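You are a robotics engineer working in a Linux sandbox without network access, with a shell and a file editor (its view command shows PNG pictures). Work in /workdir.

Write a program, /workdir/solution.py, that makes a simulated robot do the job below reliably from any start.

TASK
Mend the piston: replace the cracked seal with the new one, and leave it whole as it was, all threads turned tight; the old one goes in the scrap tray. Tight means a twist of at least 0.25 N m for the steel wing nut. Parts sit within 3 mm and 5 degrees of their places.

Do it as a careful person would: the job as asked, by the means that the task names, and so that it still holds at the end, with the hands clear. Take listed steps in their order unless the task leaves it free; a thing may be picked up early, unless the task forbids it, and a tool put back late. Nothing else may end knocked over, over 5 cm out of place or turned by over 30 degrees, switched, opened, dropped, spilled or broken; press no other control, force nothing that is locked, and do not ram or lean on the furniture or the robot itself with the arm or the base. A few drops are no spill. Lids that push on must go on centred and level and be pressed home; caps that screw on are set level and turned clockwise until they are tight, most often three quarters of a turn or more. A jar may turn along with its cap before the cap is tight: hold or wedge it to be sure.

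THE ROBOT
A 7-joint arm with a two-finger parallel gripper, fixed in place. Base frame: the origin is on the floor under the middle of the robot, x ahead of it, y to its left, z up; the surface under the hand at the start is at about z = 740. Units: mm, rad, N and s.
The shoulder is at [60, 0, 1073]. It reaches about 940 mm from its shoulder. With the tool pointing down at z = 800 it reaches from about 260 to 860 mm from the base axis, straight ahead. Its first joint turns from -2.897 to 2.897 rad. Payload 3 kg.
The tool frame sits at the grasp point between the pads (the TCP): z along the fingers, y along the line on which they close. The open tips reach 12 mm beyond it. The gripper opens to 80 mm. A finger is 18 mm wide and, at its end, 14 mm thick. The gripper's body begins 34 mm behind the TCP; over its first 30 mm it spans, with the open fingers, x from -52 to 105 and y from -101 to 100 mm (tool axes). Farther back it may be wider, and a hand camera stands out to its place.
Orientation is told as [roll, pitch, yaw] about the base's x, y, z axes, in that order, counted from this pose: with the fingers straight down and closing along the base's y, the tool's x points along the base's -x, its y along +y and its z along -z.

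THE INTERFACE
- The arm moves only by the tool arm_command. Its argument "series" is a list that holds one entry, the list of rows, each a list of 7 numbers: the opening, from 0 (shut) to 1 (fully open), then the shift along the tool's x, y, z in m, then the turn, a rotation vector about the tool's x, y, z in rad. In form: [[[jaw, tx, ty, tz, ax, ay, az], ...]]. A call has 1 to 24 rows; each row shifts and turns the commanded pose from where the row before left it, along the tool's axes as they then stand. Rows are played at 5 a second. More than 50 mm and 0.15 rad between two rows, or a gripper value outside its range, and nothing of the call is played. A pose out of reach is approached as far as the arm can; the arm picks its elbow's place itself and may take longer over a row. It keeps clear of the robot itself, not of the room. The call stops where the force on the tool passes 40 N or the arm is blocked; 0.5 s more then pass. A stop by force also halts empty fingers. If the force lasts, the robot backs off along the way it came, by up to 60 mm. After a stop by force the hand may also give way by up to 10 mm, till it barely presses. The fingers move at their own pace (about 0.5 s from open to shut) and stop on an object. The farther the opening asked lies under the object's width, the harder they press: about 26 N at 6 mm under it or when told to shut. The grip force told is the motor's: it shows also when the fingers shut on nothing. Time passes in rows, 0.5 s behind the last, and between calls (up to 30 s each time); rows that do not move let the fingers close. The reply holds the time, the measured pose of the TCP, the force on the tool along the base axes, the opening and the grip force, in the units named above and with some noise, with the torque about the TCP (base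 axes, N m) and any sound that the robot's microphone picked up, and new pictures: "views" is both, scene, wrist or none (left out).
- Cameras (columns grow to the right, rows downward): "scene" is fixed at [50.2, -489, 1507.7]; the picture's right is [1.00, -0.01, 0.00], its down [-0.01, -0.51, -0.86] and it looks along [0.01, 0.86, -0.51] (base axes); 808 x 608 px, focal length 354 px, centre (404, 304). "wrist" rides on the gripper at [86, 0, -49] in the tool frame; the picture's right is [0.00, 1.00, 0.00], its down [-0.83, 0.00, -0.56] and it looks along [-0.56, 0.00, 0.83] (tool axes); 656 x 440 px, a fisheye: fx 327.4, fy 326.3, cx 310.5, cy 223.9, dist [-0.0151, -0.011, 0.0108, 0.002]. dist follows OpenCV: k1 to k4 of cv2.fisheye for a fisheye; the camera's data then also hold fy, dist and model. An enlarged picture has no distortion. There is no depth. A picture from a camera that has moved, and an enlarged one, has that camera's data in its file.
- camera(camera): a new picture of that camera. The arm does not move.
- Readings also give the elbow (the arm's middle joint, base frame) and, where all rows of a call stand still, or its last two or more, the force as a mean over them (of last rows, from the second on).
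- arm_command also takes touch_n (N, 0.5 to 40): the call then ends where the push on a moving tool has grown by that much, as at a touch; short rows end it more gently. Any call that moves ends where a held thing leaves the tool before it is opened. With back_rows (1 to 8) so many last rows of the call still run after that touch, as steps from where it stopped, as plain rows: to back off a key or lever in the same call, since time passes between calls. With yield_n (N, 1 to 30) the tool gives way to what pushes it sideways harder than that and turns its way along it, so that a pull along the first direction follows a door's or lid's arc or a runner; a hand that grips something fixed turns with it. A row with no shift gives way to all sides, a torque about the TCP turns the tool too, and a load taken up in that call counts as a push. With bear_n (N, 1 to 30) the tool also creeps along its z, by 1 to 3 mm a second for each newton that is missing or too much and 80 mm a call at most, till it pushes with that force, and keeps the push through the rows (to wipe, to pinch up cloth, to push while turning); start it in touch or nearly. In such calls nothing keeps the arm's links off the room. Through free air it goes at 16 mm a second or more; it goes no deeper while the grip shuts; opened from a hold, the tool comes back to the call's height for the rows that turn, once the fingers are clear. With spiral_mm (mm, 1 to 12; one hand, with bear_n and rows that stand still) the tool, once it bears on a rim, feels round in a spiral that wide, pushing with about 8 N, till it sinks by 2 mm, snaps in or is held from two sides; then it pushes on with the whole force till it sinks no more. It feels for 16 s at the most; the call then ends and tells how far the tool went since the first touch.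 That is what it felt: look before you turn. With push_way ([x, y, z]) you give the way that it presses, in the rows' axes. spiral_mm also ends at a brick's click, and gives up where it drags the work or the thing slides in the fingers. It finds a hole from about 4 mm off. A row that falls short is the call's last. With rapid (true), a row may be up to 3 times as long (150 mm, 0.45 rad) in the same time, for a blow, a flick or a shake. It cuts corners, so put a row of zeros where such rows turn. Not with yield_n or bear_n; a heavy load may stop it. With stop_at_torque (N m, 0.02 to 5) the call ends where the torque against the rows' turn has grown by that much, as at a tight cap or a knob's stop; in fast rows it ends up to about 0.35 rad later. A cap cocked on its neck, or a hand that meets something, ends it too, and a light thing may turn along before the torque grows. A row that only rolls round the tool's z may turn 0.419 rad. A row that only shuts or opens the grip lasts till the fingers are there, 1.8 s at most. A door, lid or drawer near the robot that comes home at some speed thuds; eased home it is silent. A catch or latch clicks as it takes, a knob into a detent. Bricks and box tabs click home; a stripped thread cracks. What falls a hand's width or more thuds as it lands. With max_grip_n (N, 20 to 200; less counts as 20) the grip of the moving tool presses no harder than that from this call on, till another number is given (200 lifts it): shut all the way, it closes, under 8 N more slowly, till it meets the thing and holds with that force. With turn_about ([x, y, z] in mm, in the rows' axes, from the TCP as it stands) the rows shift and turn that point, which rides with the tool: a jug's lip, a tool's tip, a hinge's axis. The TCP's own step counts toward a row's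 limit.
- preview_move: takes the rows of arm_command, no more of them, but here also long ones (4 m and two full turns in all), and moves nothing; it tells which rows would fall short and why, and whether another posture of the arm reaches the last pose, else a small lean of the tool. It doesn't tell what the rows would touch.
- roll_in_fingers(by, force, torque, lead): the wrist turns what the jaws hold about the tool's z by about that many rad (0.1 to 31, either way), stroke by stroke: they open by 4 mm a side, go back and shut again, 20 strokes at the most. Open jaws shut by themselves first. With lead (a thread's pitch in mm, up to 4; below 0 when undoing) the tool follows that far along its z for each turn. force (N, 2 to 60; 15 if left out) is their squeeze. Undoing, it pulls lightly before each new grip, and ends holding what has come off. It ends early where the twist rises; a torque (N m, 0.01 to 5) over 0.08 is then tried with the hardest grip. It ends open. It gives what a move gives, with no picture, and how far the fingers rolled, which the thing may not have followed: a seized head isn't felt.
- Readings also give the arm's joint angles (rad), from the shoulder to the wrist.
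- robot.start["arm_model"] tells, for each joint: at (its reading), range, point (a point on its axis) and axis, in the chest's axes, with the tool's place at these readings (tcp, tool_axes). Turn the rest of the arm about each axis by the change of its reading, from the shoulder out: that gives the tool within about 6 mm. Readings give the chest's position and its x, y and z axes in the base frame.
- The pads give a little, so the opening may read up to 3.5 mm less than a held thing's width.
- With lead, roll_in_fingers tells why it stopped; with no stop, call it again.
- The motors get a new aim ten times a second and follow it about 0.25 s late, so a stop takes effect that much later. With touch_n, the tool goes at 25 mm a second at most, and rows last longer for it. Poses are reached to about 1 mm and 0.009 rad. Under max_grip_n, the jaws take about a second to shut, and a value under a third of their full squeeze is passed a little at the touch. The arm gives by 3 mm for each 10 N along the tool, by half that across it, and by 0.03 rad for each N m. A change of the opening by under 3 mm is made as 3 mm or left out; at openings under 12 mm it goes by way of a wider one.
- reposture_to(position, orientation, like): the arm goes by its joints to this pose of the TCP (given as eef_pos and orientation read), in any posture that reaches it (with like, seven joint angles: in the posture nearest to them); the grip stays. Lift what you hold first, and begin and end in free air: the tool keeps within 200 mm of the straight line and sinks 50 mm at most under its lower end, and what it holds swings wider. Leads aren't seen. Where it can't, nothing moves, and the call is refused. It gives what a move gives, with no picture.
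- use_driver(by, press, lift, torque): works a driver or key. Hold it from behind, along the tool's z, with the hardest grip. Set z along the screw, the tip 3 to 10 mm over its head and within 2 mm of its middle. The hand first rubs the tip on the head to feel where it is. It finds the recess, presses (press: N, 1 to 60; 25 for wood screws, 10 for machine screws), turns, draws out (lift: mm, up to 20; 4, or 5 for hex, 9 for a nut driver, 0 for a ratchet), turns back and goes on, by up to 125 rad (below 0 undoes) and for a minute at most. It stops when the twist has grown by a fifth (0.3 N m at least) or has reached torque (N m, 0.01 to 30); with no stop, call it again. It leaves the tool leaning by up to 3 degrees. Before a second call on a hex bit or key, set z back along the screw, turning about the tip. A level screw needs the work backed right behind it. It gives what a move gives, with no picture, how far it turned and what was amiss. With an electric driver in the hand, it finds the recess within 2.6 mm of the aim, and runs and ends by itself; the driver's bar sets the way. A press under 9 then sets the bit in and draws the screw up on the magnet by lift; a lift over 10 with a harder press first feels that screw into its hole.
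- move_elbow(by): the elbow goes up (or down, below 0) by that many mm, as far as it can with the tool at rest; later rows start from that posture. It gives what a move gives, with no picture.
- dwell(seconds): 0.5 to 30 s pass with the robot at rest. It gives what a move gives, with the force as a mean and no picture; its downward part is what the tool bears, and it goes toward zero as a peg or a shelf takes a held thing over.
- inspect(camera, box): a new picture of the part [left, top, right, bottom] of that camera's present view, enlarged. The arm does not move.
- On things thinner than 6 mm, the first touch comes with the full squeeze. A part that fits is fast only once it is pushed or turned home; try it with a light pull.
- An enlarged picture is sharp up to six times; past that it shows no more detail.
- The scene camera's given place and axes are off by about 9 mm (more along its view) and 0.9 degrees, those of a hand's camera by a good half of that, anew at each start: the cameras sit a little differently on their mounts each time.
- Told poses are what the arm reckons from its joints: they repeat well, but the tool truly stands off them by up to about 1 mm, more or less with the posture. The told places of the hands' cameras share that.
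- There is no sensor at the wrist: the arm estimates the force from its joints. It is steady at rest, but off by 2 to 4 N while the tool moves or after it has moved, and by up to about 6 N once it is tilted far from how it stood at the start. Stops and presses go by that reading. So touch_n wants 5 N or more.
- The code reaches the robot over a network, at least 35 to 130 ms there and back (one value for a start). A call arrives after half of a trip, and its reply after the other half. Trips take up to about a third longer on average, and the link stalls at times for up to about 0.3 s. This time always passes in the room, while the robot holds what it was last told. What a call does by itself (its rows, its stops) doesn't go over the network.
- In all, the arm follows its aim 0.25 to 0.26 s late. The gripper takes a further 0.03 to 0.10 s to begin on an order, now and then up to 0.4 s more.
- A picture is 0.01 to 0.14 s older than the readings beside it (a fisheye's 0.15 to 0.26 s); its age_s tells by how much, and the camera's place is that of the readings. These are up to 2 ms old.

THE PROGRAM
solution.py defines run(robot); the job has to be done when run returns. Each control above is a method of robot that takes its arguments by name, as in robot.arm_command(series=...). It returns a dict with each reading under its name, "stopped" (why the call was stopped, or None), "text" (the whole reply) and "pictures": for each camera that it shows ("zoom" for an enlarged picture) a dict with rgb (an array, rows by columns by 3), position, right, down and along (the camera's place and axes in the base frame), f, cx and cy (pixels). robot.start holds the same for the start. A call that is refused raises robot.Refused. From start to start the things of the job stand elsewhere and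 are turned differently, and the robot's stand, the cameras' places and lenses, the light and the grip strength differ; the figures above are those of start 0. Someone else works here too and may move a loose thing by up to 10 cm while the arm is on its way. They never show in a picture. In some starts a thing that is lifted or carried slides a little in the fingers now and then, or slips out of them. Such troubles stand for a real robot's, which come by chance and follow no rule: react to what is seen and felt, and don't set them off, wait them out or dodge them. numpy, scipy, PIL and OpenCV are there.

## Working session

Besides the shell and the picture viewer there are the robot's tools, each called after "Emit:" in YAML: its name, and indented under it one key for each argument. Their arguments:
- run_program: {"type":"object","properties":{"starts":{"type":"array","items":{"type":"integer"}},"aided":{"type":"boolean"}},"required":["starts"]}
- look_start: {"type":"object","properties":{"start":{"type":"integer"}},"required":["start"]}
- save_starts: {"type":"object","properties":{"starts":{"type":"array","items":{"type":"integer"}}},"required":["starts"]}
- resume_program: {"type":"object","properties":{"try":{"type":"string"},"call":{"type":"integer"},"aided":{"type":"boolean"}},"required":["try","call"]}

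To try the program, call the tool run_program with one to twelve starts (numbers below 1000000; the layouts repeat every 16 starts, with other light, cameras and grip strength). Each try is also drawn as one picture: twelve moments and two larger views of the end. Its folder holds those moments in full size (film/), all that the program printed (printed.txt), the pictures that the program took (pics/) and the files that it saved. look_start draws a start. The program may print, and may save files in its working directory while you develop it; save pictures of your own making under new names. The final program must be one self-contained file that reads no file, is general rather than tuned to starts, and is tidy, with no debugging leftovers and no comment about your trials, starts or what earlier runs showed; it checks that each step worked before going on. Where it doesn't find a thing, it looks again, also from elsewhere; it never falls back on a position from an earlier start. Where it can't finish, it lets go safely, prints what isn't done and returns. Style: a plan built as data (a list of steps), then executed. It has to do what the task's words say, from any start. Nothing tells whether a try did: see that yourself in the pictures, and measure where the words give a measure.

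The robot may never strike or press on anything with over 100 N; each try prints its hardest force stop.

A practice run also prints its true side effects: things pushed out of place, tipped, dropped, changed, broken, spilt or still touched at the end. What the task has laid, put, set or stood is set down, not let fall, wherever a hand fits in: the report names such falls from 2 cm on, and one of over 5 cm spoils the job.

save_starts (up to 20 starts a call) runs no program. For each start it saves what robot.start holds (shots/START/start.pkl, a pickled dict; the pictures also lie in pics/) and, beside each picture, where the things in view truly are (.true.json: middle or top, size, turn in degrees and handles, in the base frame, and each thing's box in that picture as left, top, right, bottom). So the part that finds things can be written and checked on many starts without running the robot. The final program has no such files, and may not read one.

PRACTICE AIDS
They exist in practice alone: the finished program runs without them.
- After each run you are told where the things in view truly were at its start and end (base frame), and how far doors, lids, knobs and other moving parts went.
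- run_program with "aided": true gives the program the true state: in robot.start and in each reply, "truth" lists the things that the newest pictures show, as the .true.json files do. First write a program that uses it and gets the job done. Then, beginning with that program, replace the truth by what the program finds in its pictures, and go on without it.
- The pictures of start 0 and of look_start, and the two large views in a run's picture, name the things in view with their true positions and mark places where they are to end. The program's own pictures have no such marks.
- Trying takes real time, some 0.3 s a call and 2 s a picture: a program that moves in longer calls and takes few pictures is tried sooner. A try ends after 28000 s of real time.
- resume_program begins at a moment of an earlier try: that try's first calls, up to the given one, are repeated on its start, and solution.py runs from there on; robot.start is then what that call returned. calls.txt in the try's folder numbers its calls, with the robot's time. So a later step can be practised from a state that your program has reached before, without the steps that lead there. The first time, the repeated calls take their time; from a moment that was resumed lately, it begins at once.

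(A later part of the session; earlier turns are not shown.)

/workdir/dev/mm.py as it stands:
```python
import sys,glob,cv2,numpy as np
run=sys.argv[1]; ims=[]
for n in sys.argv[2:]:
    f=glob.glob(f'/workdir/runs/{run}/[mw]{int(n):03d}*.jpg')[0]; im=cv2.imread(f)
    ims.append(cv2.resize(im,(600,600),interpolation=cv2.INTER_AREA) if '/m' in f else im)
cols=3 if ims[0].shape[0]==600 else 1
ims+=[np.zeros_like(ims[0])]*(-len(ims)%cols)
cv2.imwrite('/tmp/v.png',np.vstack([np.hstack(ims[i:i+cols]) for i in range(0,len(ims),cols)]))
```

Emit:
run_program:
  starts: [312,313,314,315,316,317,318,319,1000,1001,1002,1003]

```text
start 312: the program ran to its end; ended at 597 s after 426 calls; force stops 0; side effects: none; picture: runs/035_start312/film.png
truly, at the start (base frame, mm): backing plate middle [728.0, 375.0, 813.0], turned -45.0 degrees; new seal middle [635.0, 181.0, 749.0], turned 139.0 degrees; brass follower middle [728.0, 375.0, 835.0], turned -45.0 degrees; steel wing nut middle [728.0, 375.0, 864.0], turned -45.0 degrees; cracked seal middle [728.0, 375.0, 825.0], turned -45.0 degrees; scrap tray top [559.0, 559.0, 744.0], turned -45.0 degrees
truly, at the end (base frame, mm): backing plate middle [728.0, 375.0, 813.0], turned -45.0 degrees; new seal middle [729.0, 376.0, 825.0], turned 150.0 degrees; brass follower middle [728.0, 374.0, 835.0], turned -38.0 degrees; steel wing nut middle [728.0, 375.0, 864.0], turned -54.0 degrees; cracked seal middle [559.0, 558.0, 753.0], turned 4.0 degrees; scrap tray top [559.0, 559.0, 744.0], turned -45.0 degrees; scrap tray middle [559.0, 559.0, 754.0], turned -45.0 degrees
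Trouble: the follower is no longer where it was.
The piston has its new seal, and the cracked one is in the scrap tray.

start 313: the program ran to its end; ended at 609 s after 432 calls; force stops 0; side effects: none; picture: runs/035_start313/film.png
truly, at the start (base frame, mm): backing plate middle [693.0, 410.0, 813.0], turned -45.0 degrees; new seal middle [765.0, 202.0, 749.0], turned -17.0 degrees; brass follower middle [693.0, 410.0, 835.0], turned -45.0 degrees; steel wing nut middle [693.0, 410.0, 864.0], turned -45.0 degrees; cracked seal middle [693.0, 410.0, 825.0], turned -45.0 degrees; scrap tray top [523.0, 594.0, 744.0], turned -45.0 degrees
truly, at the end (base frame, mm): backing plate middle [693.0, 411.0, 813.0], turned -45.0 degrees; new seal middle [693.0, 410.0, 825.0], turned -19.0 degrees; brass follower middle [693.0, 411.0, 835.0], turned -35.0 degrees; steel wing nut middle [693.0, 410.0, 864.0], turned -49.0 degrees; cracked seal middle [523.0, 594.0, 753.0], turned 4.0 degrees; scrap tray top [523.0, 594.0, 744.0], turned -45.0 degrees
Trouble: the new seal slipped out of the fingers.
The piston has its new seal, and the cracked one is in the scrap tray.

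start 314: the program ran to its end; ended at 675 s after 456 calls; force stops 0; side effects: none; picture: runs/035_start314/film.png
truly, at the start (base frame, mm): backing plate middle [658.0, 304.0, 813.0], turned -45.0 degrees; new seal middle [597.0, 223.0, 749.0], turned 56.0 degrees; brass follower middle [658.0, 304.0, 835.0], turned -45.0 degrees; steel wing nut middle [658.0, 304.0, 864.0], turned -45.0 degrees; cracked seal middle [658.0, 304.0, 825.0], turned -45.0 degrees; scrap tray top [488.0, 488.0, 744.0], turned -45.0 degrees
truly, at the end (base frame, mm): backing plate middle [658.0, 304.0, 813.0], turned -44.0 degrees; new seal middle [658.0, 303.0, 825.0], turned 67.0 degrees; brass follower middle [658.0, 304.0, 835.0], turned -51.0 degrees; steel wing nut middle [658.0, 304.0, 864.0], turned 144.0 degrees; cracked seal middle [488.0, 488.0, 753.0], turned 7.0 degrees; scrap tray top [488.0, 488.0, 744.0], turned -45.0 degrees; scrap tray middle [488.0, 488.0, 754.0], turned -45.0 degrees
Trouble: the wing nut slipped out of the fingers.
Trouble: the follower slipped out of the fingers.
Trouble: the follower is no longer where it was.
The piston has its new seal, and the cracked one is in the scrap tray.

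start 315: the program ran to its end; ended at 605 s after 437 calls; force stops 0; side effects: none; picture: runs/035_start315/film.png
truly, at the start (base frame, mm): backing plate middle [680.0, -100.0, 813.0], turned -90.0 degrees; new seal middle [491.0, -164.0, 749.0], turned 74.0 degrees; brass follower middle [680.0, -100.0, 835.0], turned -90.0 degrees; steel wing nut middle [680.0, -100.0, 864.0], turned -90.0 degrees; cracked seal middle [680.0, -100.0, 825.0], turned -90.0 degrees; scrap tray top [690.0, 150.0, 744.0], turned -90.0 degrees
truly, at the end (base frame, mm): backing plate middle [680.0, -100.0, 813.0], turned -90.0 degrees; new seal middle [680.0, -99.0, 825.0], turned 103.0 degrees; brass follower middle [680.0, -100.0, 835.0], turned -89.0 degrees; steel wing nut middle [680.0, -100.0, 864.0], turned 90.0 degrees; cracked seal middle [691.0, 149.0, 753.0], turned -112.0 degrees; scrap tray top [690.0, 150.0, 744.0], turned -90.0 degrees
Trouble: the new seal is no longer where it was.
The piston has its new seal, and the cracked one is in the scrap tray.

start 316: the program ran to its end; ended at 717 s after 504 calls; force stops 1, the hardest at 40 N; side effects: none; picture: runs/035_start316/film.png
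truly, at the start (base frame, mm): backing plate middle [658.0, 304.0, 813.0], turned -45.0 degrees; new seal middle [811.0, 248.0, 749.0], turned -21.0 degrees; brass follower middle [658.0, 304.0, 835.0], turned -45.0 degrees; steel wing nut middle [658.0, 304.0, 864.0], turned -45.0 degrees; cracked seal middle [658.0, 304.0, 825.0], turned -45.0 degrees; scrap tray top [634.0, 185.0, 744.0], turned -106.0 degrees; scrap tray middle [634.0, 185.0, 754.0], turned -106.0 degrees
truly, at the end (base frame, mm): backing plate middle [658.0, 304.0, 813.0], turned -45.0 degrees; new seal middle [658.0, 305.0, 825.0], turned -23.0 degrees; brass follower middle [657.0, 303.0, 835.0], turned -41.0 degrees; steel wing nut middle [658.0, 304.0, 864.0], turned 135.0 degrees; cracked seal middle [632.0, 184.0, 753.0], turned -129.0 degrees; scrap tray top [634.0, 185.0, 744.0], turned -106.0 degrees; scrap tray middle [634.0, 185.0, 754.0], turned -106.0 degrees
Trouble: the wing nut slipped out of the fingers.
Trouble: the arm was stopped (stopped in row 1: the force on the tool passed its limit at 40 N (the readings are from after the stop); the commanded pose is now the measured one).
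Trouble: the wing nut slipped out of the fingers.
Trouble: the wing nut slipped out of the fingers.
Trouble: the new seal slipped out of the fingers.
The piston has its new seal, and the cracked one is in the scrap tray.

start 317: the program ran to its end; ended at 643 s after 445 calls; force stops 0; side effects: none; picture: runs/035_start317/film.png
truly, at the start (base frame, mm): backing plate middle [780.0, -200.0, 813.0], turned -90.0 degrees; new seal middle [849.0, -250.0, 749.0], turned -27.0 degrees; brass follower middle [780.0, -200.0, 835.0], turned -90.0 degrees; steel wing nut middle [780.0, -200.0, 864.0], turned -90.0 degrees; cracked seal middle [780.0, -200.0, 825.0], turned -90.0 degrees; scrap tray top [790.0, 50.0, 744.0], turned -90.0 degrees
truly, at the end (base frame, mm): backing plate middle [780.0, -200.0, 813.0], turned -90.0 degrees; new seal middle [781.0, -200.0, 825.0], turned 172.0 degrees; brass follower middle [780.0, -200.0, 835.0], turned -83.0 degrees; steel wing nut middle [780.0, -200.0, 864.0], turned -89.0 degrees; cracked seal middle [790.0, 49.0, 753.0], turned -45.0 degrees; scrap tray top [790.0, 50.0, 744.0], turned -90.0 degrees; scrap tray middle [790.0, 50.0, 754.0], turned -90.0 degrees
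Trouble: the cracked seal slipped out of the fingers.
Trouble: the new seal slipped out of the fingers.
The piston has its new seal, and the cracked one is in the scrap tray.

start 318: the program ran to its end; ended at 584 s after 418 calls; force stops 0; side effects: none; picture: runs/035_start318/film.png
truly, at the start (base frame, mm): backing plate middle [658.0, 446.0, 813.0], turned -45.0 degrees; new seal middle [708.0, 152.0, 749.0], turned -97.0 degrees; brass follower middle [658.0, 446.0, 835.0], turned -45.0 degrees; steel wing nut middle [658.0, 446.0, 864.0], turned -45.0 degrees; cracked seal middle [658.0, 446.0, 825.0], turned -45.0 degrees; scrap tray top [488.0, 629.0, 744.0], turned -45.0 degrees
truly, at the end (base frame, mm): backing plate middle [658.0, 445.0, 813.0], turned -45.0 degrees; new seal middle [658.0, 446.0, 825.0], turned -73.0 degrees; brass follower middle [657.0, 445.0, 835.0], turned -44.0 degrees; steel wing nut middle [658.0, 446.0, 864.0], turned -46.0 degrees; cracked seal middle [489.0, 628.0, 753.0], turned -71.0 degrees; scrap tray top [488.0, 629.0, 744.0], turned -45.0 degrees
The piston has its new seal, and the cracked one is in the scrap tray.

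start 319: the program ran to its end; ended at 586 s after 411 calls; force stops 0; side effects: none; picture: runs/035_start319/film.png
truly, at the start (base frame, mm): backing plate middle [693.0, 339.0, 813.0], turned -45.0 degrees; new seal middle [836.0, 238.0, 749.0], turned -74.0 degrees; brass follower middle [693.0, 339.0, 835.0], turned -45.0 degrees; steel wing nut middle [693.0, 339.0, 864.0], turned -45.0 degrees; cracked seal middle [693.0, 339.0, 825.0], turned -45.0 degrees; scrap tray top [523.0, 523.0, 744.0], turned -45.0 degrees
truly, at the end (base frame, mm): backing plate middle [693.0, 339.0, 813.0], turned -45.0 degrees; new seal middle [693.0, 340.0, 825.0], turned -62.0 degrees; brass follower middle [693.0, 340.0, 835.0], turned -39.0 degrees; steel wing nut middle [693.0, 339.0, 864.0], turned -42.0 degrees; cracked seal middle [525.0, 523.0, 753.0], turned 5.0 degrees; scrap tray top [523.0, 523.0, 744.0], turned -45.0 degrees; scrap tray middle [523.0, 523.0, 754.0], turned -45.0 degrees
The piston has its new seal, and the cracked one is in the scrap tray.

start 1000: the program ran to its end; ended at 592 s after 410 calls; force stops 0; side effects: none; picture: runs/035_start1000/film.png
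truly, at the start (base frame, mm): backing plate middle [728.0, 375.0, 813.0], turned -45.0 degrees; new seal middle [635.0, 181.0, 749.0], turned 139.0 degrees; brass follower middle [728.0, 375.0, 835.0], turned -45.0 degrees; steel wing nut middle [728.0, 375.0, 864.0], turned -45.0 degrees; cracked seal middle [728.0, 375.0, 825.0], turned -45.0 degrees; scrap tray top [559.0, 559.0, 744.0], turned -45.0 degrees
truly, at the end (base frame, mm): backing plate middle [728.0, 375.0, 813.0], turned -44.0 degrees; new seal middle [729.0, 375.0, 825.0], turned 151.0 degrees; brass follower middle [728.0, 375.0, 835.0], turned -39.0 degrees; steel wing nut middle [728.0, 375.0, 864.0], turned 136.0 degrees; cracked seal middle [559.0, 559.0, 753.0], turned 5.0 degrees; scrap tray top [559.0, 559.0, 744.0], turned -45.0 degrees; scrap tray middle [559.0, 559.0, 754.0], turned -45.0 degrees
The piston has its new seal, and the cracked one is in the scrap tray.

start 1001: the program ran to its end; ended at 604 s after 403 calls; force stops 0; side effects: none; picture: runs/035_start1001/film.png
truly, at the start (base frame, mm): backing plate middle [693.0, 410.0, 813.0], turned -45.0 degrees; new seal middle [765.0, 202.0, 749.0], turned -17.0 degrees; brass follower middle [693.0, 410.0, 835.0], turned -45.0 degrees; steel wing nut middle [693.0, 410.0, 864.0], turned -45.0 degrees; cracked seal middle [693.0, 410.0, 825.0], turned -45.0 degrees; scrap tray top [523.0, 594.0, 744.0], turned -45.0 degrees
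truly, at the end (base frame, mm): backing plate middle [693.0, 410.0, 813.0], turned -45.0 degrees; new seal middle [694.0, 410.0, 825.0], turned 0.0 degrees; brass follower middle [693.0, 410.0, 835.0], turned -35.0 degrees; steel wing nut middle [693.0, 410.0, 864.0], turned -45.0 degrees; cracked seal middle [524.0, 594.0, 753.0], turned 11.0 degrees; scrap tray top [523.0, 594.0, 744.0], turned -45.0 degrees
Trouble: the cracked seal slipped out of the fingers.
Trouble: the follower slipped out of the fingers.
The piston has its new seal, and the cracked one is in the scrap tray.

start 1002: the program ran to its end; ended at 615 s after 425 calls; force stops 0; side effects: none; picture: runs/035_start1002/film.png
truly, at the start (base frame, mm): backing plate middle [658.0, 304.0, 813.0], turned -45.0 degrees; new seal middle [597.0, 223.0, 749.0], turned 56.0 degrees; brass follower middle [658.0, 304.0, 835.0], turned -45.0 degrees; steel wing nut middle [658.0, 304.0, 864.0], turned -45.0 degrees; cracked seal middle [658.0, 304.0, 825.0], turned -45.0 degrees; scrap tray top [488.0, 488.0, 744.0], turned -45.0 degrees
truly, at the end (base frame, mm): backing plate middle [657.0, 304.0, 813.0], turned -45.0 degrees; new seal middle [658.0, 305.0, 825.0], turned 72.0 degrees; brass follower middle [657.0, 304.0, 835.0], turned -40.0 degrees; steel wing nut middle [658.0, 304.0, 864.0], turned -46.0 degrees; cracked seal middle [489.0, 488.0, 753.0], turned 2.0 degrees; scrap tray top [488.0, 488.0, 744.0], turned -45.0 degrees; scrap tray middle [488.0, 488.0, 754.0], turned -45.0 degrees
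Trouble: the wing nut slipped out of the fingers.
The piston has its new seal, and the cracked one is in the scrap tray.

start 1003: the program ran to its end; ended at 642 s after 473 calls; force stops 0; side effects: none; picture: runs/035_start1003/film.png
truly, at the start (base frame, mm): backing plate middle [680.0, -100.0, 813.0], turned -90.0 degrees; new seal middle [491.0, -164.0, 749.0], turned 74.0 degrees; brass follower middle [680.0, -100.0, 835.0], turned -90.0 degrees; steel wing nut middle [680.0, -100.0, 864.0], turned -90.0 degrees; cracked seal middle [680.0, -100.0, 825.0], turned -90.0 degrees; scrap tray top [690.0, 150.0, 744.0], turned -90.0 degrees; scrap tray middle [690.0, 150.0, 754.0], turned -90.0 degrees
truly, at the end (base frame, mm): backing plate middle [680.0, -100.0, 813.0], turned -90.0 degrees; new seal middle [680.0, -100.0, 825.0], turned 98.0 degrees; brass follower middle [680.0, -100.0, 835.0], turned -77.0 degrees; steel wing nut middle [680.0, -100.0, 864.0], turned 96.0 degrees; cracked seal middle [690.0, 150.0, 753.0], turned -106.0 degrees; scrap tray top [690.0, 150.0, 744.0], turned -90.0 degrees
Trouble: the new seal slipped out of the fingers.
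Trouble: the fingers did not get hold of the wing nut.
Trouble: the wing nut slipped out of the fingers.
The piston has its new seal, and the cracked one is in the scrap tray.
```

```bash
cd /workdir; n=$(grep -n "passed its limit" runs/035_start316/log.txt | head -1 | cut -d: -f1); sed -n "$((n-42)),$((n+30))p" runs/035_start316/log.txt | cut -c1-210
```

```text
 175.4       #118 2  [656.9, 303.8, 871.7] [0.0, 0.002, -0.819] F [-1.8, -0.2, -0.3] Tz 0.05 o 21.4 
 176.8       #119 8 {'touch_n': 8} [656.9, 303.8, 871.7] [0.0, 0.002, -0.819] F [-1.9, -0.3, -0.3] Tz 0.06 o 21.4 ['stopped in row 4: the force on the tool changed by as much as was asked; the commanded pose no
 178.3       #120 2 {'touch_n': 6.0} [656.9, 303.8, 871.7] [0.0, 0.002, -0.819] F [-1.5, 0.1, -0.2] Tz 0.05 o 21.4 
 179.3       #121 24 {'stop_at_torque': 0.9} [656.6, 303.8, 872.4] [-0.002, 0.0, 2.325] F [-1.9, -0.3, -0.7] Tz 0.06 o 21.4 
 184.7       #122 1  [656.5, 303.8, 872.2] [0.0, 0.0, 2.325] F [-2.0, -0.3, -0.8] Tz 0.06 o 65.7 
 186.8   match 027_nut [656.58 303.85 858.13] yaw -46.7 tilt 0.0 share 0.84 moved [-0.19  0.27 -0.69] cpu 0.4
 186.8       #125 9  [656.5, 303.6, 871.6] [0.0, 0.0, -0.819] F [-1.3, 1.1, -0.9] Tz 0.16 o 65.7 
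 189.9       #126 2  [656.8, 303.6, 871.4] [0.002, 0.002, -0.817] F [-1.6, 0.4, -1.2] Tz 0.07 o 21.4 
 191.1       #127 8 {'touch_n': 8} [656.7, 303.3, 884.0] [0.002, 0.002, -0.817] F [-2.2, -0.2, -2.4] Tz 0.24 o 21.4 
 193.3       #128 2  [656.3, 303.2, 919.0] [0.0, 0.002, -0.817] F [-3.4, 1.3, -2.0] Tz 0.01 o 21.4 
 195.4   match 028_nut [ 0.24 -0.13 13.27] yaw 178.7 tilt 179.4 share 0.84 moved [ 7.87 -0.17  1.53] cpu 1.7
 195.4   check_grip [ 0.24 -0.13 13.27] axis [  -9.82   -3.27 -999.95]
 195.4   free_spot [420.   264.   739.26]
 195.4       #131 11  [433.3, 268.1, 937.7] [0.006, -0.004, 0.546] F [-0.8, -1.0, -2.6] Tz 0.1 o 0.0 ['heard: thud', 'stopped in row 11: the held thing left the tool; the commanded pose is now the measured one'
 199.9 PRINT Trouble: the wing nut slipped out of the fingers.
 199.9 recover 
 199.9       #132 1  [433.2, 268.0, 937.9] [0.006, -0.002, 0.546] F [-0.8, 0.9, -2.5] Tz 0.02 o 25.1 
 200.9 pick_up wing nut
 200.9   roomiest [433.3  268.1  919.26] [ 0.62  0.   -0.    0.  ] room 22.0
 200.9       #133 1  [433.7, 268.5, 919.4] [-0.001, 0.002, 0.626] F [-1.4, -0.9, -1.0] Tz -0.05 o 25.1 
 202.8   match 029_nut [470.37 236.67 740.36] yaw 3.6 tilt 0.0 share 0.19 moved [ 37.07 -31.43   1.1 ] cpu 0.9
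 202.8   match 030_nut [476.72 238.81 750.41] yaw -124.4 tilt 97.6 share 0.27 moved [ 43.42 -43.27   0.18] cpu 2.6
 202.8   roomiest [433.3  268.1  919.26] [ 1.52  0.   -0.    0.  ] room 22.0
 202.8       #137 7  [433.7, 268.5, 919.6] [0.002, 0.002, 1.522] F [-2.7, 0.8, -0.2] Tz 0.17 o 25.1 
 209.8   match 031_nut [463.25 237.84 738.7 ] yaw 66.3 tilt 0.0 share 0.12 moved [ 29.95 -30.26  -0.56] cpu 1.0
 209.8   match 032_nut [441.65 234.42 749.16] yaw 135.5 tilt 79.2 share 0.33 moved [  8.35 -47.65  -1.07] cpu 2.5
 209.8   wide 33 [433.7 268.6 919.6]
 209.8   spots steel [[483.0, 242.0], [615.0, 326.0]]
 209.8   roomiest [482.78 241.93 919.26] [ 0.52  0.   -0.    0.  ] room 22.0
 209.8       #142 8  [483.0, 241.7, 919.7] [-0.002, 0.002, 0.52] F [-0.7, 1.0, -3.0] Tz -0.02 o 25.1 
 217.3   match 034_nut [475.85 251.65 738.91] yaw 31.3 tilt 0.0 share 0.16 moved [-6.93  9.72 -0.36] cpu 0.9
 217.3   match 035_nut [479.29 257.45 756.64] yaw 12.9 tilt 121.8 share 0.71 moved [-3.49  1.54  6.4 ] cpu 2.7
 217.3   roomiest [482.57 242.51 753.28] [ 1.79  0.37  0.08 -0.  ] room 9.4
 217.3   roomiest [482.57 242.51 753.28] [ 1.79  0.37  0.08 -0.  ] room 9.4
 217.3       #146 1  [482.7, 241.9, 919.5] [-0.002, 0.002, 0.52] F [-0.5, 1.2, -3.0] Tz -0.01 o 73.8 
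 222.4       #147 12  [483.1, 241.6, 919.8] [0.0, -0.38, 1.789] F [-0.2, 0.9, -1.2] Tz 0.02 o 73.8 
 225.5       #148 5  [482.8, 241.7, 795.8] [0.002, -0.381, 1.785] F [-1.4, 0.9, -1.1] Tz 0.12 o 73.8 
 228.2   match 036_nut [479.41 258.74 755.65] yaw 12.4 tilt 121.4 share 0.80 moved [ 0.12  1.29 -0.99] cpu 0.4
 228.2 grasp wing nut  
 228.2       #151 1  [482.8, 242.9, 795.9] [0.002, -0.379, 1.786] F [-0.8, -2.1, -0.7] Tz 0.11 o 73.8 
 229.5       #152 3  [483.2, 243.4, 785.7] [0.002, -0.379, 1.786] F [-0.7, 1.9, -0.9] Tz 0.01 o 73.8 
 230.7       #153 12 {'touch_n': 8} [482.8, 243.0, 754.0] [0.004, -0.379, 1.786] F [1.7, 0.2, 1.4] Tz 0.26 o 73.8 
 233.7       #154 2  [483.0, 242.7, 754.1] [0.007, -0.377, 1.784] F [-0.5, -0.9, 1.2] Tz 0.11 o 53.9 ['stops so far: 1, the hardest at 40 N', 'stopped in row 1: the force on the tool passed its limit at 40 N (t
 234.6 PRINT Trouble: the arm was stopped (stopped in row 1: the force on the tool passed its limit at 40 N (the readings are from after the stop); the commanded pose is now the measured one).
 234.6 recover 
 234.6       #155 1  [482.8, 242.8, 754.1] [0.005, -0.379, 1.786] F [0.8, -0.9, -2.2] Tz 0.01 o 79.0 ['stops so far: 1, the hardest at 40 N']
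 235.6       #156 7  [481.1, 242.4, 919.2] [0.007, -0.377, 1.784] F [-0.5, -0.1, -1.8] Tz 0.06 o 79.0 ['stops so far: 1, the hardest at 40 N']
 237.6 pick_up wing nut
 237.6   roomiest [479.41 258.74 919.26] [ 0.55  0.   -0.    0.  ] room 22.0
 237.6       #157 12  [478.7, 259.0, 919.5] [0.0, -0.009, 0.552] F [-1.0, -1.8, 1.2] Tz 0.14 o 79.0 ['stops so far: 1, the hardest at 40 N']
 241.7   match 037_nut [481.4  249.12 738.16] yaw 28.3 tilt 0.0 share 0.19 moved [ 1.99 -9.62 -1.1 ] cpu 0.9
 241.7   match 038_nut [478.75 256.82 757.29] yaw 13.9 tilt 121.5 share 0.73 moved [ -0.66 -15.89   7.05] cpu 2.6
 241.7   roomiest [481.95 241.82 753.28] [ 1.78  0.37  0.08 -0.  ] room 9.1
 241.7   roomiest [481.95 241.82 753.28] [ 1.78  0.37  0.08 -0.  ] room 9.1
 241.7       #161 1  [478.7, 258.9, 919.4] [0.0, -0.009, 0.553] F [-0.9, -1.7, 1.0] Tz 0.11 o 74.1 ['stops so far: 1, the hardest at 40 N']
 246.5       #162 12  [481.4, 241.5, 918.8] [-0.007, -0.386, 1.782] F [-0.9, 3.8, -0.3] Tz 0.11 o 74.1 ['stops so far: 1, the hardest at 40 N']
 249.5       #163 5  [481.4, 242.5, 794.3] [-0.005, -0.385, 1.782] F [-1.7, 1.4, 1.5] Tz 0.08 o 74.1 ['stops so far: 1, the hardest at 40 N']
 252.2   match 039_nut [479.11 257.53 755.9 ] yaw 12.8 tilt 121.7 share 0.75 moved [ 0.36  0.71 -1.39] cpu 0.4
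 252.2 grasp wing nut  
 252.2       #166 1  [481.3, 243.4, 794.5] [-0.007, -0.384, 1.78] F [-0.8, 1.4, 0.2] Tz 0.1 o 74.1 ['stops so far: 1, the hardest at 40 N']
 253.6       #167 3  [481.5, 243.2, 785.5] [-0.007, -0.384, 1.78] F [-1.5, 1.5, -1.9] Tz 0.18 o 74.1 ['stops so far: 1, the hardest at 40 N']
 254.7       #168 1  [482.2, 242.3, 795.2] [0.005, -0.379, 1.784] F [0.5, -1.3, -1.1] Tz 0.14 o 74.1 ['stops so far: 1, the hardest at 40 N']
 255.6       #169 3  [482.4, 242.9, 785.1] [0.005, -0.379, 1.785] F [-0.3, -0.2, -1.0] Tz 0.03 o 74.1 ['stops so far: 1, the hardest at 40 N']
 256.8       #170 12 {'touch_n': 8} [482.0, 243.0, 754.0] [0.0, -0.377, 1.779] F [-0.5, 0.8, -0.3] Tz 0.13 o 74.1 ['stops so far: 1, the hardest at 40 N']
 259.8       #171 2  [482.4, 242.6, 754.0] [0.002, -0.384, 1.777] F [0.3, 0.8, 2.9] Tz 0.13 o 49.0 ['stops so far: 1, the hardest at 40 N']
 261.0       #172 7  [482.1, 241.8, 844.4] [0.0, -0.384, 1.775] F [-1.5, -0.5, -2.9] Tz 0.07 o 0.0 ['stops so far: 1, the hardest at 40 N', 'stopped in row 4: the held thing left the tool; the commanded pose is
 262.3 PRINT Trouble: the wing nut slipped out of the fingers.
 262.3 recover 
 262.3       #173 1  [482.3, 242.0, 844.7] [-0.002, -0.384, 1.777] F [-1.4, -0.8, -3.4] Tz 0.03 o 25.1 ['stops so far: 1, the hardest at 40 N']
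 263.3       #174 3  [482.0, 241.7, 919.6] [-0.002, -0.384, 1.775] F [0.6, 1.1, -2.3] Tz 0.17 o 25.1 ['stops so far: 1, the hardest at 40 N']
 264.5 pick_up wing nut
 264.5   roomiest [482.1  241.8  919.26] [ 0.52  0.   -0.    0.  ] room 22.0
 264.5       #175 12  [481.8, 241.6, 919.6] [-0.002, 0.0, 0.517] F [-1.6, 1.2, -0.7] Tz 0.19 o 25.1 ['stops so far: 1, the hardest at 40 N']
```

```bash
cd /workdir; n=$(grep -n "did not get hold" runs/035_start1003/log.txt | head -1 | cut -d: -f1); sed -n "$((n-26)),$((n+45))p" runs/035_start1003/log.txt | cut -c1-190
```

```text
 366.6       #264 3  [680.5, -100.2, 898.1] [0.016, -0.012, -0.154] F [0.4, 0.1, 1.1] Tz 0.03 o 22.0 
 368.8   match 054_follower [ 0.4  -0.25 28.4 ] yaw -173.5 tilt 179.5 share 0.90 moved [16.13 -0.03  4.73] cpu 0.5
 368.8   check_grip [ 0.4  -0.25 28.4 ] axis [  -6.19    5.87 -999.96]
 368.8       #267 21 {'touch_n': 6.0} [680.2, -100.1, 848.3] [0.002, -0.002, -0.161] F [-0.5, -1.5, 2.6] Tz 0.12 o 22.0 ['stopped in row 21: the force on the tool changed by as much as was a
 374.2       #268 1  [680.2, -100.1, 848.3] [0.002, -0.002, -0.161] F [0.0, -1.3, 2.3] Tz 0.1 o 46.0 
 375.5 seated follower
 375.5       #269 3  [679.3, -99.4, 899.0] [-0.003, 0.004, -0.161] F [-0.8, -1.3, 0.8] Tz 0.05 o 46.0 
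 377.7   match 055_follower [679.66 -99.89 819.86] yaw -15.7 tilt 0.1 share 0.90 moved [-0.33  0.17 -0.04] cpu 0.4
 377.7 === STEP fit wing nut
 377.7 seated wing nut
 377.7 put_on wing nut
 377.7 pick_up wing nut
 377.7   roomiest [ 584.86 -318.59  919.95] [-0.55  0.   -0.    0.  ] room 22.0
 377.7       #272 1  [679.8, -99.0, 919.6] [-0.003, 0.004, -0.161] F [-0.9, -0.1, 0.7] Tz 0.14 o 46.0 
 378.9       #273 6  [585.1, -317.2, 920.7] [-0.003, 0.0, -0.546] F [1.2, -0.9, 3.1] Tz 0.1 o 46.0 
 381.7   match 056_nut [ 585.06 -318.25  739.65] yaw 147.1 tilt 0.0 share 0.76 moved [ 0.2   0.33 -0.3 ] cpu 1.0
 381.7   roomiest [ 585.06 -318.25  753.65] [-0.57  0.   -0.    0.  ] room 22.0
 381.7   roomiest [ 585.06 -318.25  753.65] [-0.57  0.   -0.    0.  ] room 22.0
 381.7       #276 1  [584.8, -317.8, 920.6] [-0.007, -0.002, -0.544] F [-0.7, -1.6, 2.6] Tz 0.18 o 43.0 
 384.4       #277 5  [584.4, -317.7, 796.3] [-0.008, 0.004, -0.572] F [1.2, 0.0, 1.7] Tz 0.04 o 43.0 
 387.2   match 057_nut [ 584.98 -318.25  739.88] yaw 146.7 tilt 0.0 share 0.94 moved [-0.08  0.01  0.23] cpu 0.4
 387.2 grasp wing nut  
 387.2       #280 1  [584.4, -317.8, 796.5] [-0.008, 0.004, -0.572] F [1.0, 0.3, 1.9] Tz 0.03 o 43.0 
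 388.4       #281 3  [584.8, -318.0, 786.7] [-0.008, 0.004, -0.572] F [-1.2, -1.3, 2.6] Tz 0.08 o 43.0 
 389.5       #282 12 {'touch_n': 8} [585.2, -318.7, 753.8] [0.0, 0.0, -0.581] F [-0.7, -2.0, 2.6] Tz 0.08 o 43.0 
 392.5       #283 2  [585.4, -318.4, 753.8] [0.005, -0.003, -0.579] F [-0.3, -1.2, 2.5] Tz -0.06 o 0.0 
 393.6 PRINT Trouble: the fingers did not get hold of the wing nut.
 393.6 recover 
 393.6       #284 1  [585.4, -318.4, 753.8] [0.005, -0.003, -0.579] F [-0.3, -1.3, 2.4] Tz -0.06 o 25.0 
 394.5       #285 7  [583.5, -317.9, 920.0] [0.004, -0.003, -0.579] F [-1.6, -2.0, 0.8] Tz 0.01 o 25.0 
 396.5 seated wing nut
 396.5 put_on wing nut
 396.5 pick_up wing nut
 396.5   roomiest [ 584.98 -318.25  919.95] [-0.54  0.   -0.    0.  ] room 22.0
 396.5       #286 1  [583.9, -317.9, 920.2] [0.005, -0.002, -0.55] F [-1.2, -0.1, 1.0] Tz 0.04 o 25.0 
 398.3   match 058_nut [ 566.79 -272.26  740.21] yaw 129.1 tilt 0.0 share 0.11 moved [-18.18  45.99   0.26] cpu 1.1
 398.3   match 059_nut [ 572.31 -268.71  749.05] yaw -69.8 tilt 101.1 share 0.31 moved [-12.67  35.56  -1.87] cpu 3.1
 398.3   roomiest [ 584.98 -318.25  919.95] [ 0.36  0.   -0.    0.  ] room 22.0
 398.3       #290 7  [584.0, -318.1, 920.5] [-0.006, -0.002, 0.36] F [-1.3, -0.6, -0.6] Tz -0.05 o 25.0 
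 405.6   match 060_nut [ 570.83 -285.66  738.87] yaw 128.5 tilt 0.0 share 0.09 moved [-14.15  32.58  -1.07] cpu 1.1
 405.6   match 061_nut [ 561.97 -263.04  756.61] yaw -40.0 tilt 117.8 share 0.11 moved [-23.01  41.23   5.69] cpu 2.9
 405.6   wide 62 [ 584.2 -318.   920.1]
 405.6   spots steel [[539.0, -254.0], [647.0, 43.0], [679.0, -149.0], [834.0, -385.0]]
 405.6   roomiest [ 539.27 -253.62  919.95] [-0.49  0.   -0.    0.  ] room 22.0
 405.6       #295 7  [538.4, -253.4, 919.8] [0.002, -0.007, -0.494] F [0.2, -0.8, 1.4] Tz 0.09 o 25.0 
 413.0   match 063_nut [ 540.33 -248.57  739.47] yaw 168.2 tilt 0.0 share 0.73 moved [ 1.06  5.05 -0.48] cpu 1.0
 413.0   roomiest [ 540.33 -248.57  753.47] [-0.21  0.   -0.    0.  ] room 22.0
 413.0   roomiest [ 540.33 -248.57  753.47] [-0.21  0.   -0.    0.  ] room 22.0
 413.0       #298 1  [538.6, -253.5, 919.9] [0.004, -0.005, -0.489] F [0.7, -1.2, 1.1] Tz 0.08 o 43.9 
 415.2       #299 3  [539.4, -248.8, 919.5] [0.003, -0.005, -0.208] F [0.3, -2.1, 2.8] Tz -0.02 o 43.9 
 416.3       #300 5  [540.6, -248.7, 795.2] [0.003, -0.005, -0.21] F [-1.1, -0.9, 1.8] Tz 0.03 o 43.9 
 418.9   match 064_nut [ 540.33 -249.    739.68] yaw 168.0 tilt 0.0 share 0.94 moved [-0.   -0.43  0.22] cpu 0.4
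 418.9 grasp wing nut  
 418.9       #303 1  [540.2, -248.6, 795.3] [0.003, -0.005, -0.211] F [-0.8, -0.8, 0.6] Tz 0.03 o 43.9 
 420.1       #304 3  [540.3, -248.5, 785.4] [0.003, -0.005, -0.211] F [-0.7, -1.8, 3.7] Tz -0.04 o 43.9 
 421.2       #305 12 {'touch_n': 8} [540.4, -249.5, 753.0] [-0.002, 0.004, -0.202] F [1.1, -0.9, 2.7] Tz 0.05 o 43.9 
 424.2       #306 2  [540.4, -249.6, 753.0] [-0.002, 0.004, -0.202] F [1.2, -1.0, 3.0] Tz 0.06 o 21.1 
 425.3       #307 7  [540.0, -248.9, 851.0] [-0.002, 0.002, -0.202] F [-1.4, -2.7, 1.6] Tz 0.05 o 0.0 ['stopped in row 5: the held thing left the tool; the commanded pose is now the measured
 426.8 PRINT Trouble: the wing nut slipped out of the fingers.
 426.8 recover 
 426.8       #308 1  [540.0, -248.9, 850.9] [-0.002, 0.002, -0.202] F [-1.4, -2.7, 1.5] Tz 0.05 o 25.0 
 427.7       #309 3  [539.8, -249.0, 920.0] [-0.002, 0.002, -0.202] F [-0.4, -0.6, -1.0] Tz -0.06 o 25.0 
 428.9 seated wing nut
 428.9 put_on wing nut
 428.9 pick_up wing nut
 428.9   roomiest [ 540.   -248.9   919.95] [-0.48  0.   -0.    0.  ] room 22.0
 428.9       #310 2  [539.9, -249.3, 920.1] [-0.002, 0.002, -0.482] F [-1.1, -1.7, 0.1] Tz 0.06 o 25.0 
 430.9   match 065_nut [ 540.51 -250.07  739.18] yaw 163.0 tilt 0.0 share 0.76 moved [ 0.51 -1.17 -0.77] cpu 1.0
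 430.9   roomiest [ 540.51 -250.07  753.18] [-0.3  0.  -0.   0. ] room 22.0
 430.9   roomiest [ 540.51 -250.07  753.18] [-0.3  0.  -0.   0. ] room 22.0
 430.9       #313 1  [540.0, -249.2, 920.1] [-0.002, 0.002, -0.478] F [-1.1, -1.6, 0.3] Tz 0.06 o 43.9 
 433.1       #314 2  [540.8, -249.7, 920.1] [-0.002, 0.002, -0.3] F [0.1, 0.5, 2.5] Tz 0.05 o 43.9 
```

```bash
cd /workdir; n=$(grep -n "passed its limit" runs/035_start316/log.txt | head -1 | cut -d: -f1); sed -n "$((n+30)),$((n+100))p" runs/035_start316/log.txt | sed "s/\['stops so far: 1, the hardest at 40 N'\]//" | cut -c1-170; echo; grep -h "_nut .*tilt 1[12][0-9]\.[0-9] share 0\.[6-9]" runs/0[23]*/log.txt | awk '$4+0>100 || $4 ~ /^\[[0-9][0-9][0-9]/' | wc -l
```

```text
 264.5       #175 12  [481.8, 241.6, 919.6] [-0.002, 0.0, 0.517] F [-1.6, 1.2, -0.7] Tz 0.19 o 25.1 
 268.7   match 040_nut [476.94 260.2  738.86] yaw 10.8 tilt 0.0 share 0.69 moved [-5.16 18.4  -0.4 ] cpu 0.9
 268.7   roomiest [476.94 260.2  752.86] [ 0.19  0.   -0.    0.  ] room 22.0
 268.7   roomiest [476.94 260.2  752.86] [ 0.19  0.   -0.    0.  ] room 22.0
 268.7       #178 1  [481.9, 241.6, 919.6] [0.0, 0.0, 0.518] F [-1.5, 1.2, -0.8] Tz 0.18 o 44.0 
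 271.0       #179 3  [476.8, 259.9, 919.0] [-0.004, -0.002, 0.185] F [-1.7, -2.1, -2.4] Tz 0.11 o 44.0 
 272.2       #180 5  [476.7, 260.0, 794.3] [-0.003, 0.0, 0.188] F [-1.7, 1.1, -0.7] Tz 0.08 o 44.0 
 274.9   match 041_nut [477.54 259.62 739.01] yaw 10.5 tilt 0.0 share 0.91 moved [ 0.59 -0.58  0.14] cpu 0.4
 274.9 grasp wing nut  
 274.9       #183 1  [477.7, 259.8, 794.3] [-0.003, -0.002, 0.188] F [-0.8, 1.0, -1.2] Tz 0.14 o 44.0 
 276.2       #184 3  [477.6, 259.2, 784.5] [-0.003, -0.002, 0.188] F [-2.7, -0.7, -0.6] Tz -0.01 o 44.0 
 277.4       #185 12 {'touch_n': 8} [477.2, 260.1, 753.6] [-0.003, -0.002, 0.188] F [0.5, 0.1, -0.7] Tz 0.06 o 44.0 
 280.4       #186 2  [477.3, 260.1, 753.5] [0.007, 0.004, 0.187] F [-0.2, 0.9, -0.5] Tz 0.06 o 21.1 
 281.6       #187 7  [477.1, 259.6, 918.9] [0.002, -0.002, 0.187] F [-0.2, 0.9, -0.8] Tz 0.11 o 0.0 ['heard: thud', 'stops so far: 1, the hardest at 40 N', 'stopped in ro
 283.6 PRINT Trouble: the wing nut slipped out of the fingers.
 283.6 recover 
 283.6       #188 1  [477.4, 259.5, 919.3] [0.002, -0.002, 0.188] F [0.1, 0.4, -0.3] Tz 0.05 o 25.1 
 284.6 pick_up wing nut
 284.6   roomiest [477.1  259.6  919.26] [ 0.56  0.   -0.    0.  ] room 22.0
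 284.6       #189 3  [477.5, 259.6, 919.3] [0.003, -0.002, 0.564] F [-3.0, 0.3, -2.8] Tz -0.02 o 25.1 
 286.9   match 042_nut [478.55 261.26 738.68] yaw 5.4 tilt 0.0 share 0.67 moved [ 1.45  1.66 -0.58] cpu 1.1
 286.9   roomiest [478.55 261.26 752.68] [ 0.09  0.   -0.    0.  ] room 22.0
 286.9   roomiest [478.55 261.26 752.68] [ 0.09  0.   -0.    0.  ] room 22.0
 286.9       #192 1  [477.5, 259.5, 919.3] [0.002, -0.002, 0.559] F [-3.1, 0.1, -2.7] Tz -0.02 o 44.0 
 289.6       #193 4  [478.7, 261.0, 919.3] [0.0, -0.003, 0.091] F [-0.9, 2.3, -2.1] Tz 0.0 o 44.0 
 291.1       #194 5  [478.5, 261.2, 794.6] [0.0, -0.002, 0.092] F [-1.1, 0.3, -0.6] Tz 0.12 o 44.0 
 293.8   match 043_nut [479.05 261.27 738.86] yaw 5.1 tilt 0.0 share 0.87 moved [0.5  0.01 0.18] cpu 0.4
 293.8 grasp wing nut  
 293.8       #197 1  [479.5, 260.9, 794.7] [0.0, -0.004, 0.094] F [-2.4, 1.4, -0.3] Tz 0.13 o 44.0 
 295.1       #198 3  [479.3, 261.0, 785.0] [0.0, -0.004, 0.094] F [-2.1, 1.1, -0.1] Tz 0.18 o 44.0 
 296.3       #199 12 {'touch_n': 8} [478.9, 261.0, 753.1] [0.0, 0.003, 0.094] F [-2.2, -1.9, -1.2] Tz 0.15 o 44.0 
 299.3       #200 2  [478.9, 260.9, 753.4] [0.0, 0.003, 0.094] F [-1.8, -2.1, -0.5] Tz 0.16 o 21.1 
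 300.7       #201 7  [478.8, 260.7, 919.2] [0.0, 0.003, 0.094] F [0.3, 1.3, -0.1] Tz 0.01 o 21.4 
 303.8   match 044_nut [ 0.27  0.06 13.74] yaw -179.6 tilt 178.6 share 0.86 moved [8.67 0.06 1.86] cpu 1.7
 303.8   check_grip [ 0.27  0.06 13.74] axis [  -4.5   -24.64 -999.69]
 303.8   free_spot [432.   388.   739.26]
 303.8       #204 6  [431.9, 388.5, 939.7] [0.0, 0.004, 0.806] F [-0.4, 1.1, -2.0] Tz 0.15 o 21.4 
 308.6   wide 45 [432.1 388.2 939.5]
 308.6 bring_over 
 308.6   roomiest [431.95 388.34 753.  ] [ 0.81 -0.01 -0.02  0.  ] room 22.0
 308.6       #207 6  [432.3, 387.9, 792.7] [-0.023, -0.002, 0.805] F [-1.6, -0.9, -1.6] Tz 0.08 o 21.4 
 311.7   match 046_nut [-0.    0.08 13.85] yaw -179.5 tilt 178.6 share 0.86 moved [7.53 0.02 2.36] cpu 1.6
 311.7   check_grip [-0.    0.08 13.85] axis [  -0.34  -24.64 -999.7 ]
 311.7 set_down   
 311.7       #210 15 {'touch_n': 6.0} [432.3, 388.5, 752.9] [-0.023, 0.0, 0.805] F [-1.0, -0.4, -0.6] Tz 0.11 o 21.4 ['stops so far: 1, the hardest at 40 N', 'stopped in 
 317.0       #211 1  [432.3, 388.5, 752.9] [-0.023, 0.0, 0.805] F [-0.5, -0.2, -0.4] Tz 0.13 o 31.3 
 317.8       #212 4  [431.7, 387.8, 797.9] [-0.023, 0.0, 0.805] F [-0.8, -3.4, 0.7] Tz 0.04 o 31.3 
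 320.3   match 047_nut [434.66 386.76 738.9 ] yaw 46.9 tilt 0.0 share 0.84 moved [ 2.66 -1.24 -0.36] cpu 0.6
 320.3 === STEP set_aside follower
 320.3 take_off follower
 320.3       #215 1  [432.0, 387.9, 797.9] [-0.023, 0.0, 0.805] F [-0.8, -3.5, 0.5] Tz 0.04 o 46.2 
 322.1       #216 5  [432.2, 387.9, 919.1] [-0.023, 0.0, 0.803] F [-1.4, -0.3, -1.3] Tz 0.07 o 46.2 
 323.7       #217 6  [657.8, 303.8, 919.1] [0.0, 0.002, 0.466] F [-0.7, 2.2, -1.3] Tz 0.07 o 46.2 
 325.5       #218 1  [657.9, 303.5, 908.9] [-0.002, 0.0, 0.466] F [-1.1, 0.1, -0.9] Tz 0.02 o 46.2 
 327.4   match 048_follower [657.05 303.75 818.6 ] yaw 134.9 tilt 0.2 share 0.94 moved [ 0.28  0.17 -0.66] cpu 0.4
 327.4 grasp follower  
 327.4       #221 1  [657.7, 303.3, 888.8] [-0.002, 0.0, 0.466] F [-1.3, 1.6, -1.8] Tz 0.07 o 46.2 
 328.8       #222 3  [657.7, 304.0, 879.3] [-0.002, 0.0, 0.466] F [-1.4, 0.2, -0.4] Tz 0.24 o 46.2 
 330.0       #223 12 {'touch_n': 8} [657.3, 303.9, 847.1] [0.002, 0.005, 0.473] F [-3.1, 1.3, -1.2] Tz 0.05 o 46.2 
 333.0       #224 2  [657.2, 303.7, 847.1] [-0.002, 0.004, 0.473] F [-2.9, 0.2, -2.6] Tz 0.08 o 22.0 
 334.2       #225 16 {'touch_n': 15} [657.2, 303.4, 897.5] [0.0, 0.005, 0.473] F [-3.7, 0.5, -3.8] Tz 0.01 o 22.0 
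 338.0       #226 1  [656.7, 303.5, 917.4] [0.0, 0.005, 0.473] F [-0.9, 0.1, -1.6] Tz 0.2 o 22.0 
 339.9   match 049_follower [-0.34  0.07 28.18] yaw 72.1 tilt 179.7 share 0.91 moved [15.76  0.07  4.66] cpu 0.4
 339.9   check_grip [-0.34  0.07 28.18] axis [  -0.85   -5.73 -999.98]
 339.9   free_spot [432.   232.   739.26]
 339.9       #229 8  [432.1, 230.2, 938.8] [0.002, 0.004, 0.562] F [-1.9, 1.9, -2.9] Tz 0.1 o 22.0 
 343.8   wide 50 [432.5 230.3 939.2]
 343.8 bring_over 
 343.8   roomiest [431.65 231.88 767.44] [ 0.56 -0.   -0.    0.  ] room 22.0
 343.8       #232 6  [430.9, 230.4, 806.9] [0.002, 0.002, 0.564] F [0.0, -1.0, -2.0] Tz 0.12 o 22.0 
 346.9   match 051_follower [-0.36  0.09 28.22] yaw 72.1 tilt 179.6 share 0.92 moved [15.83  0.02  5.15] cpu 0.5

70
```

```bash
cd /workdir; python3 dev/mm.py 035_start316 35 36 39 40
```

```text
(no output)
```

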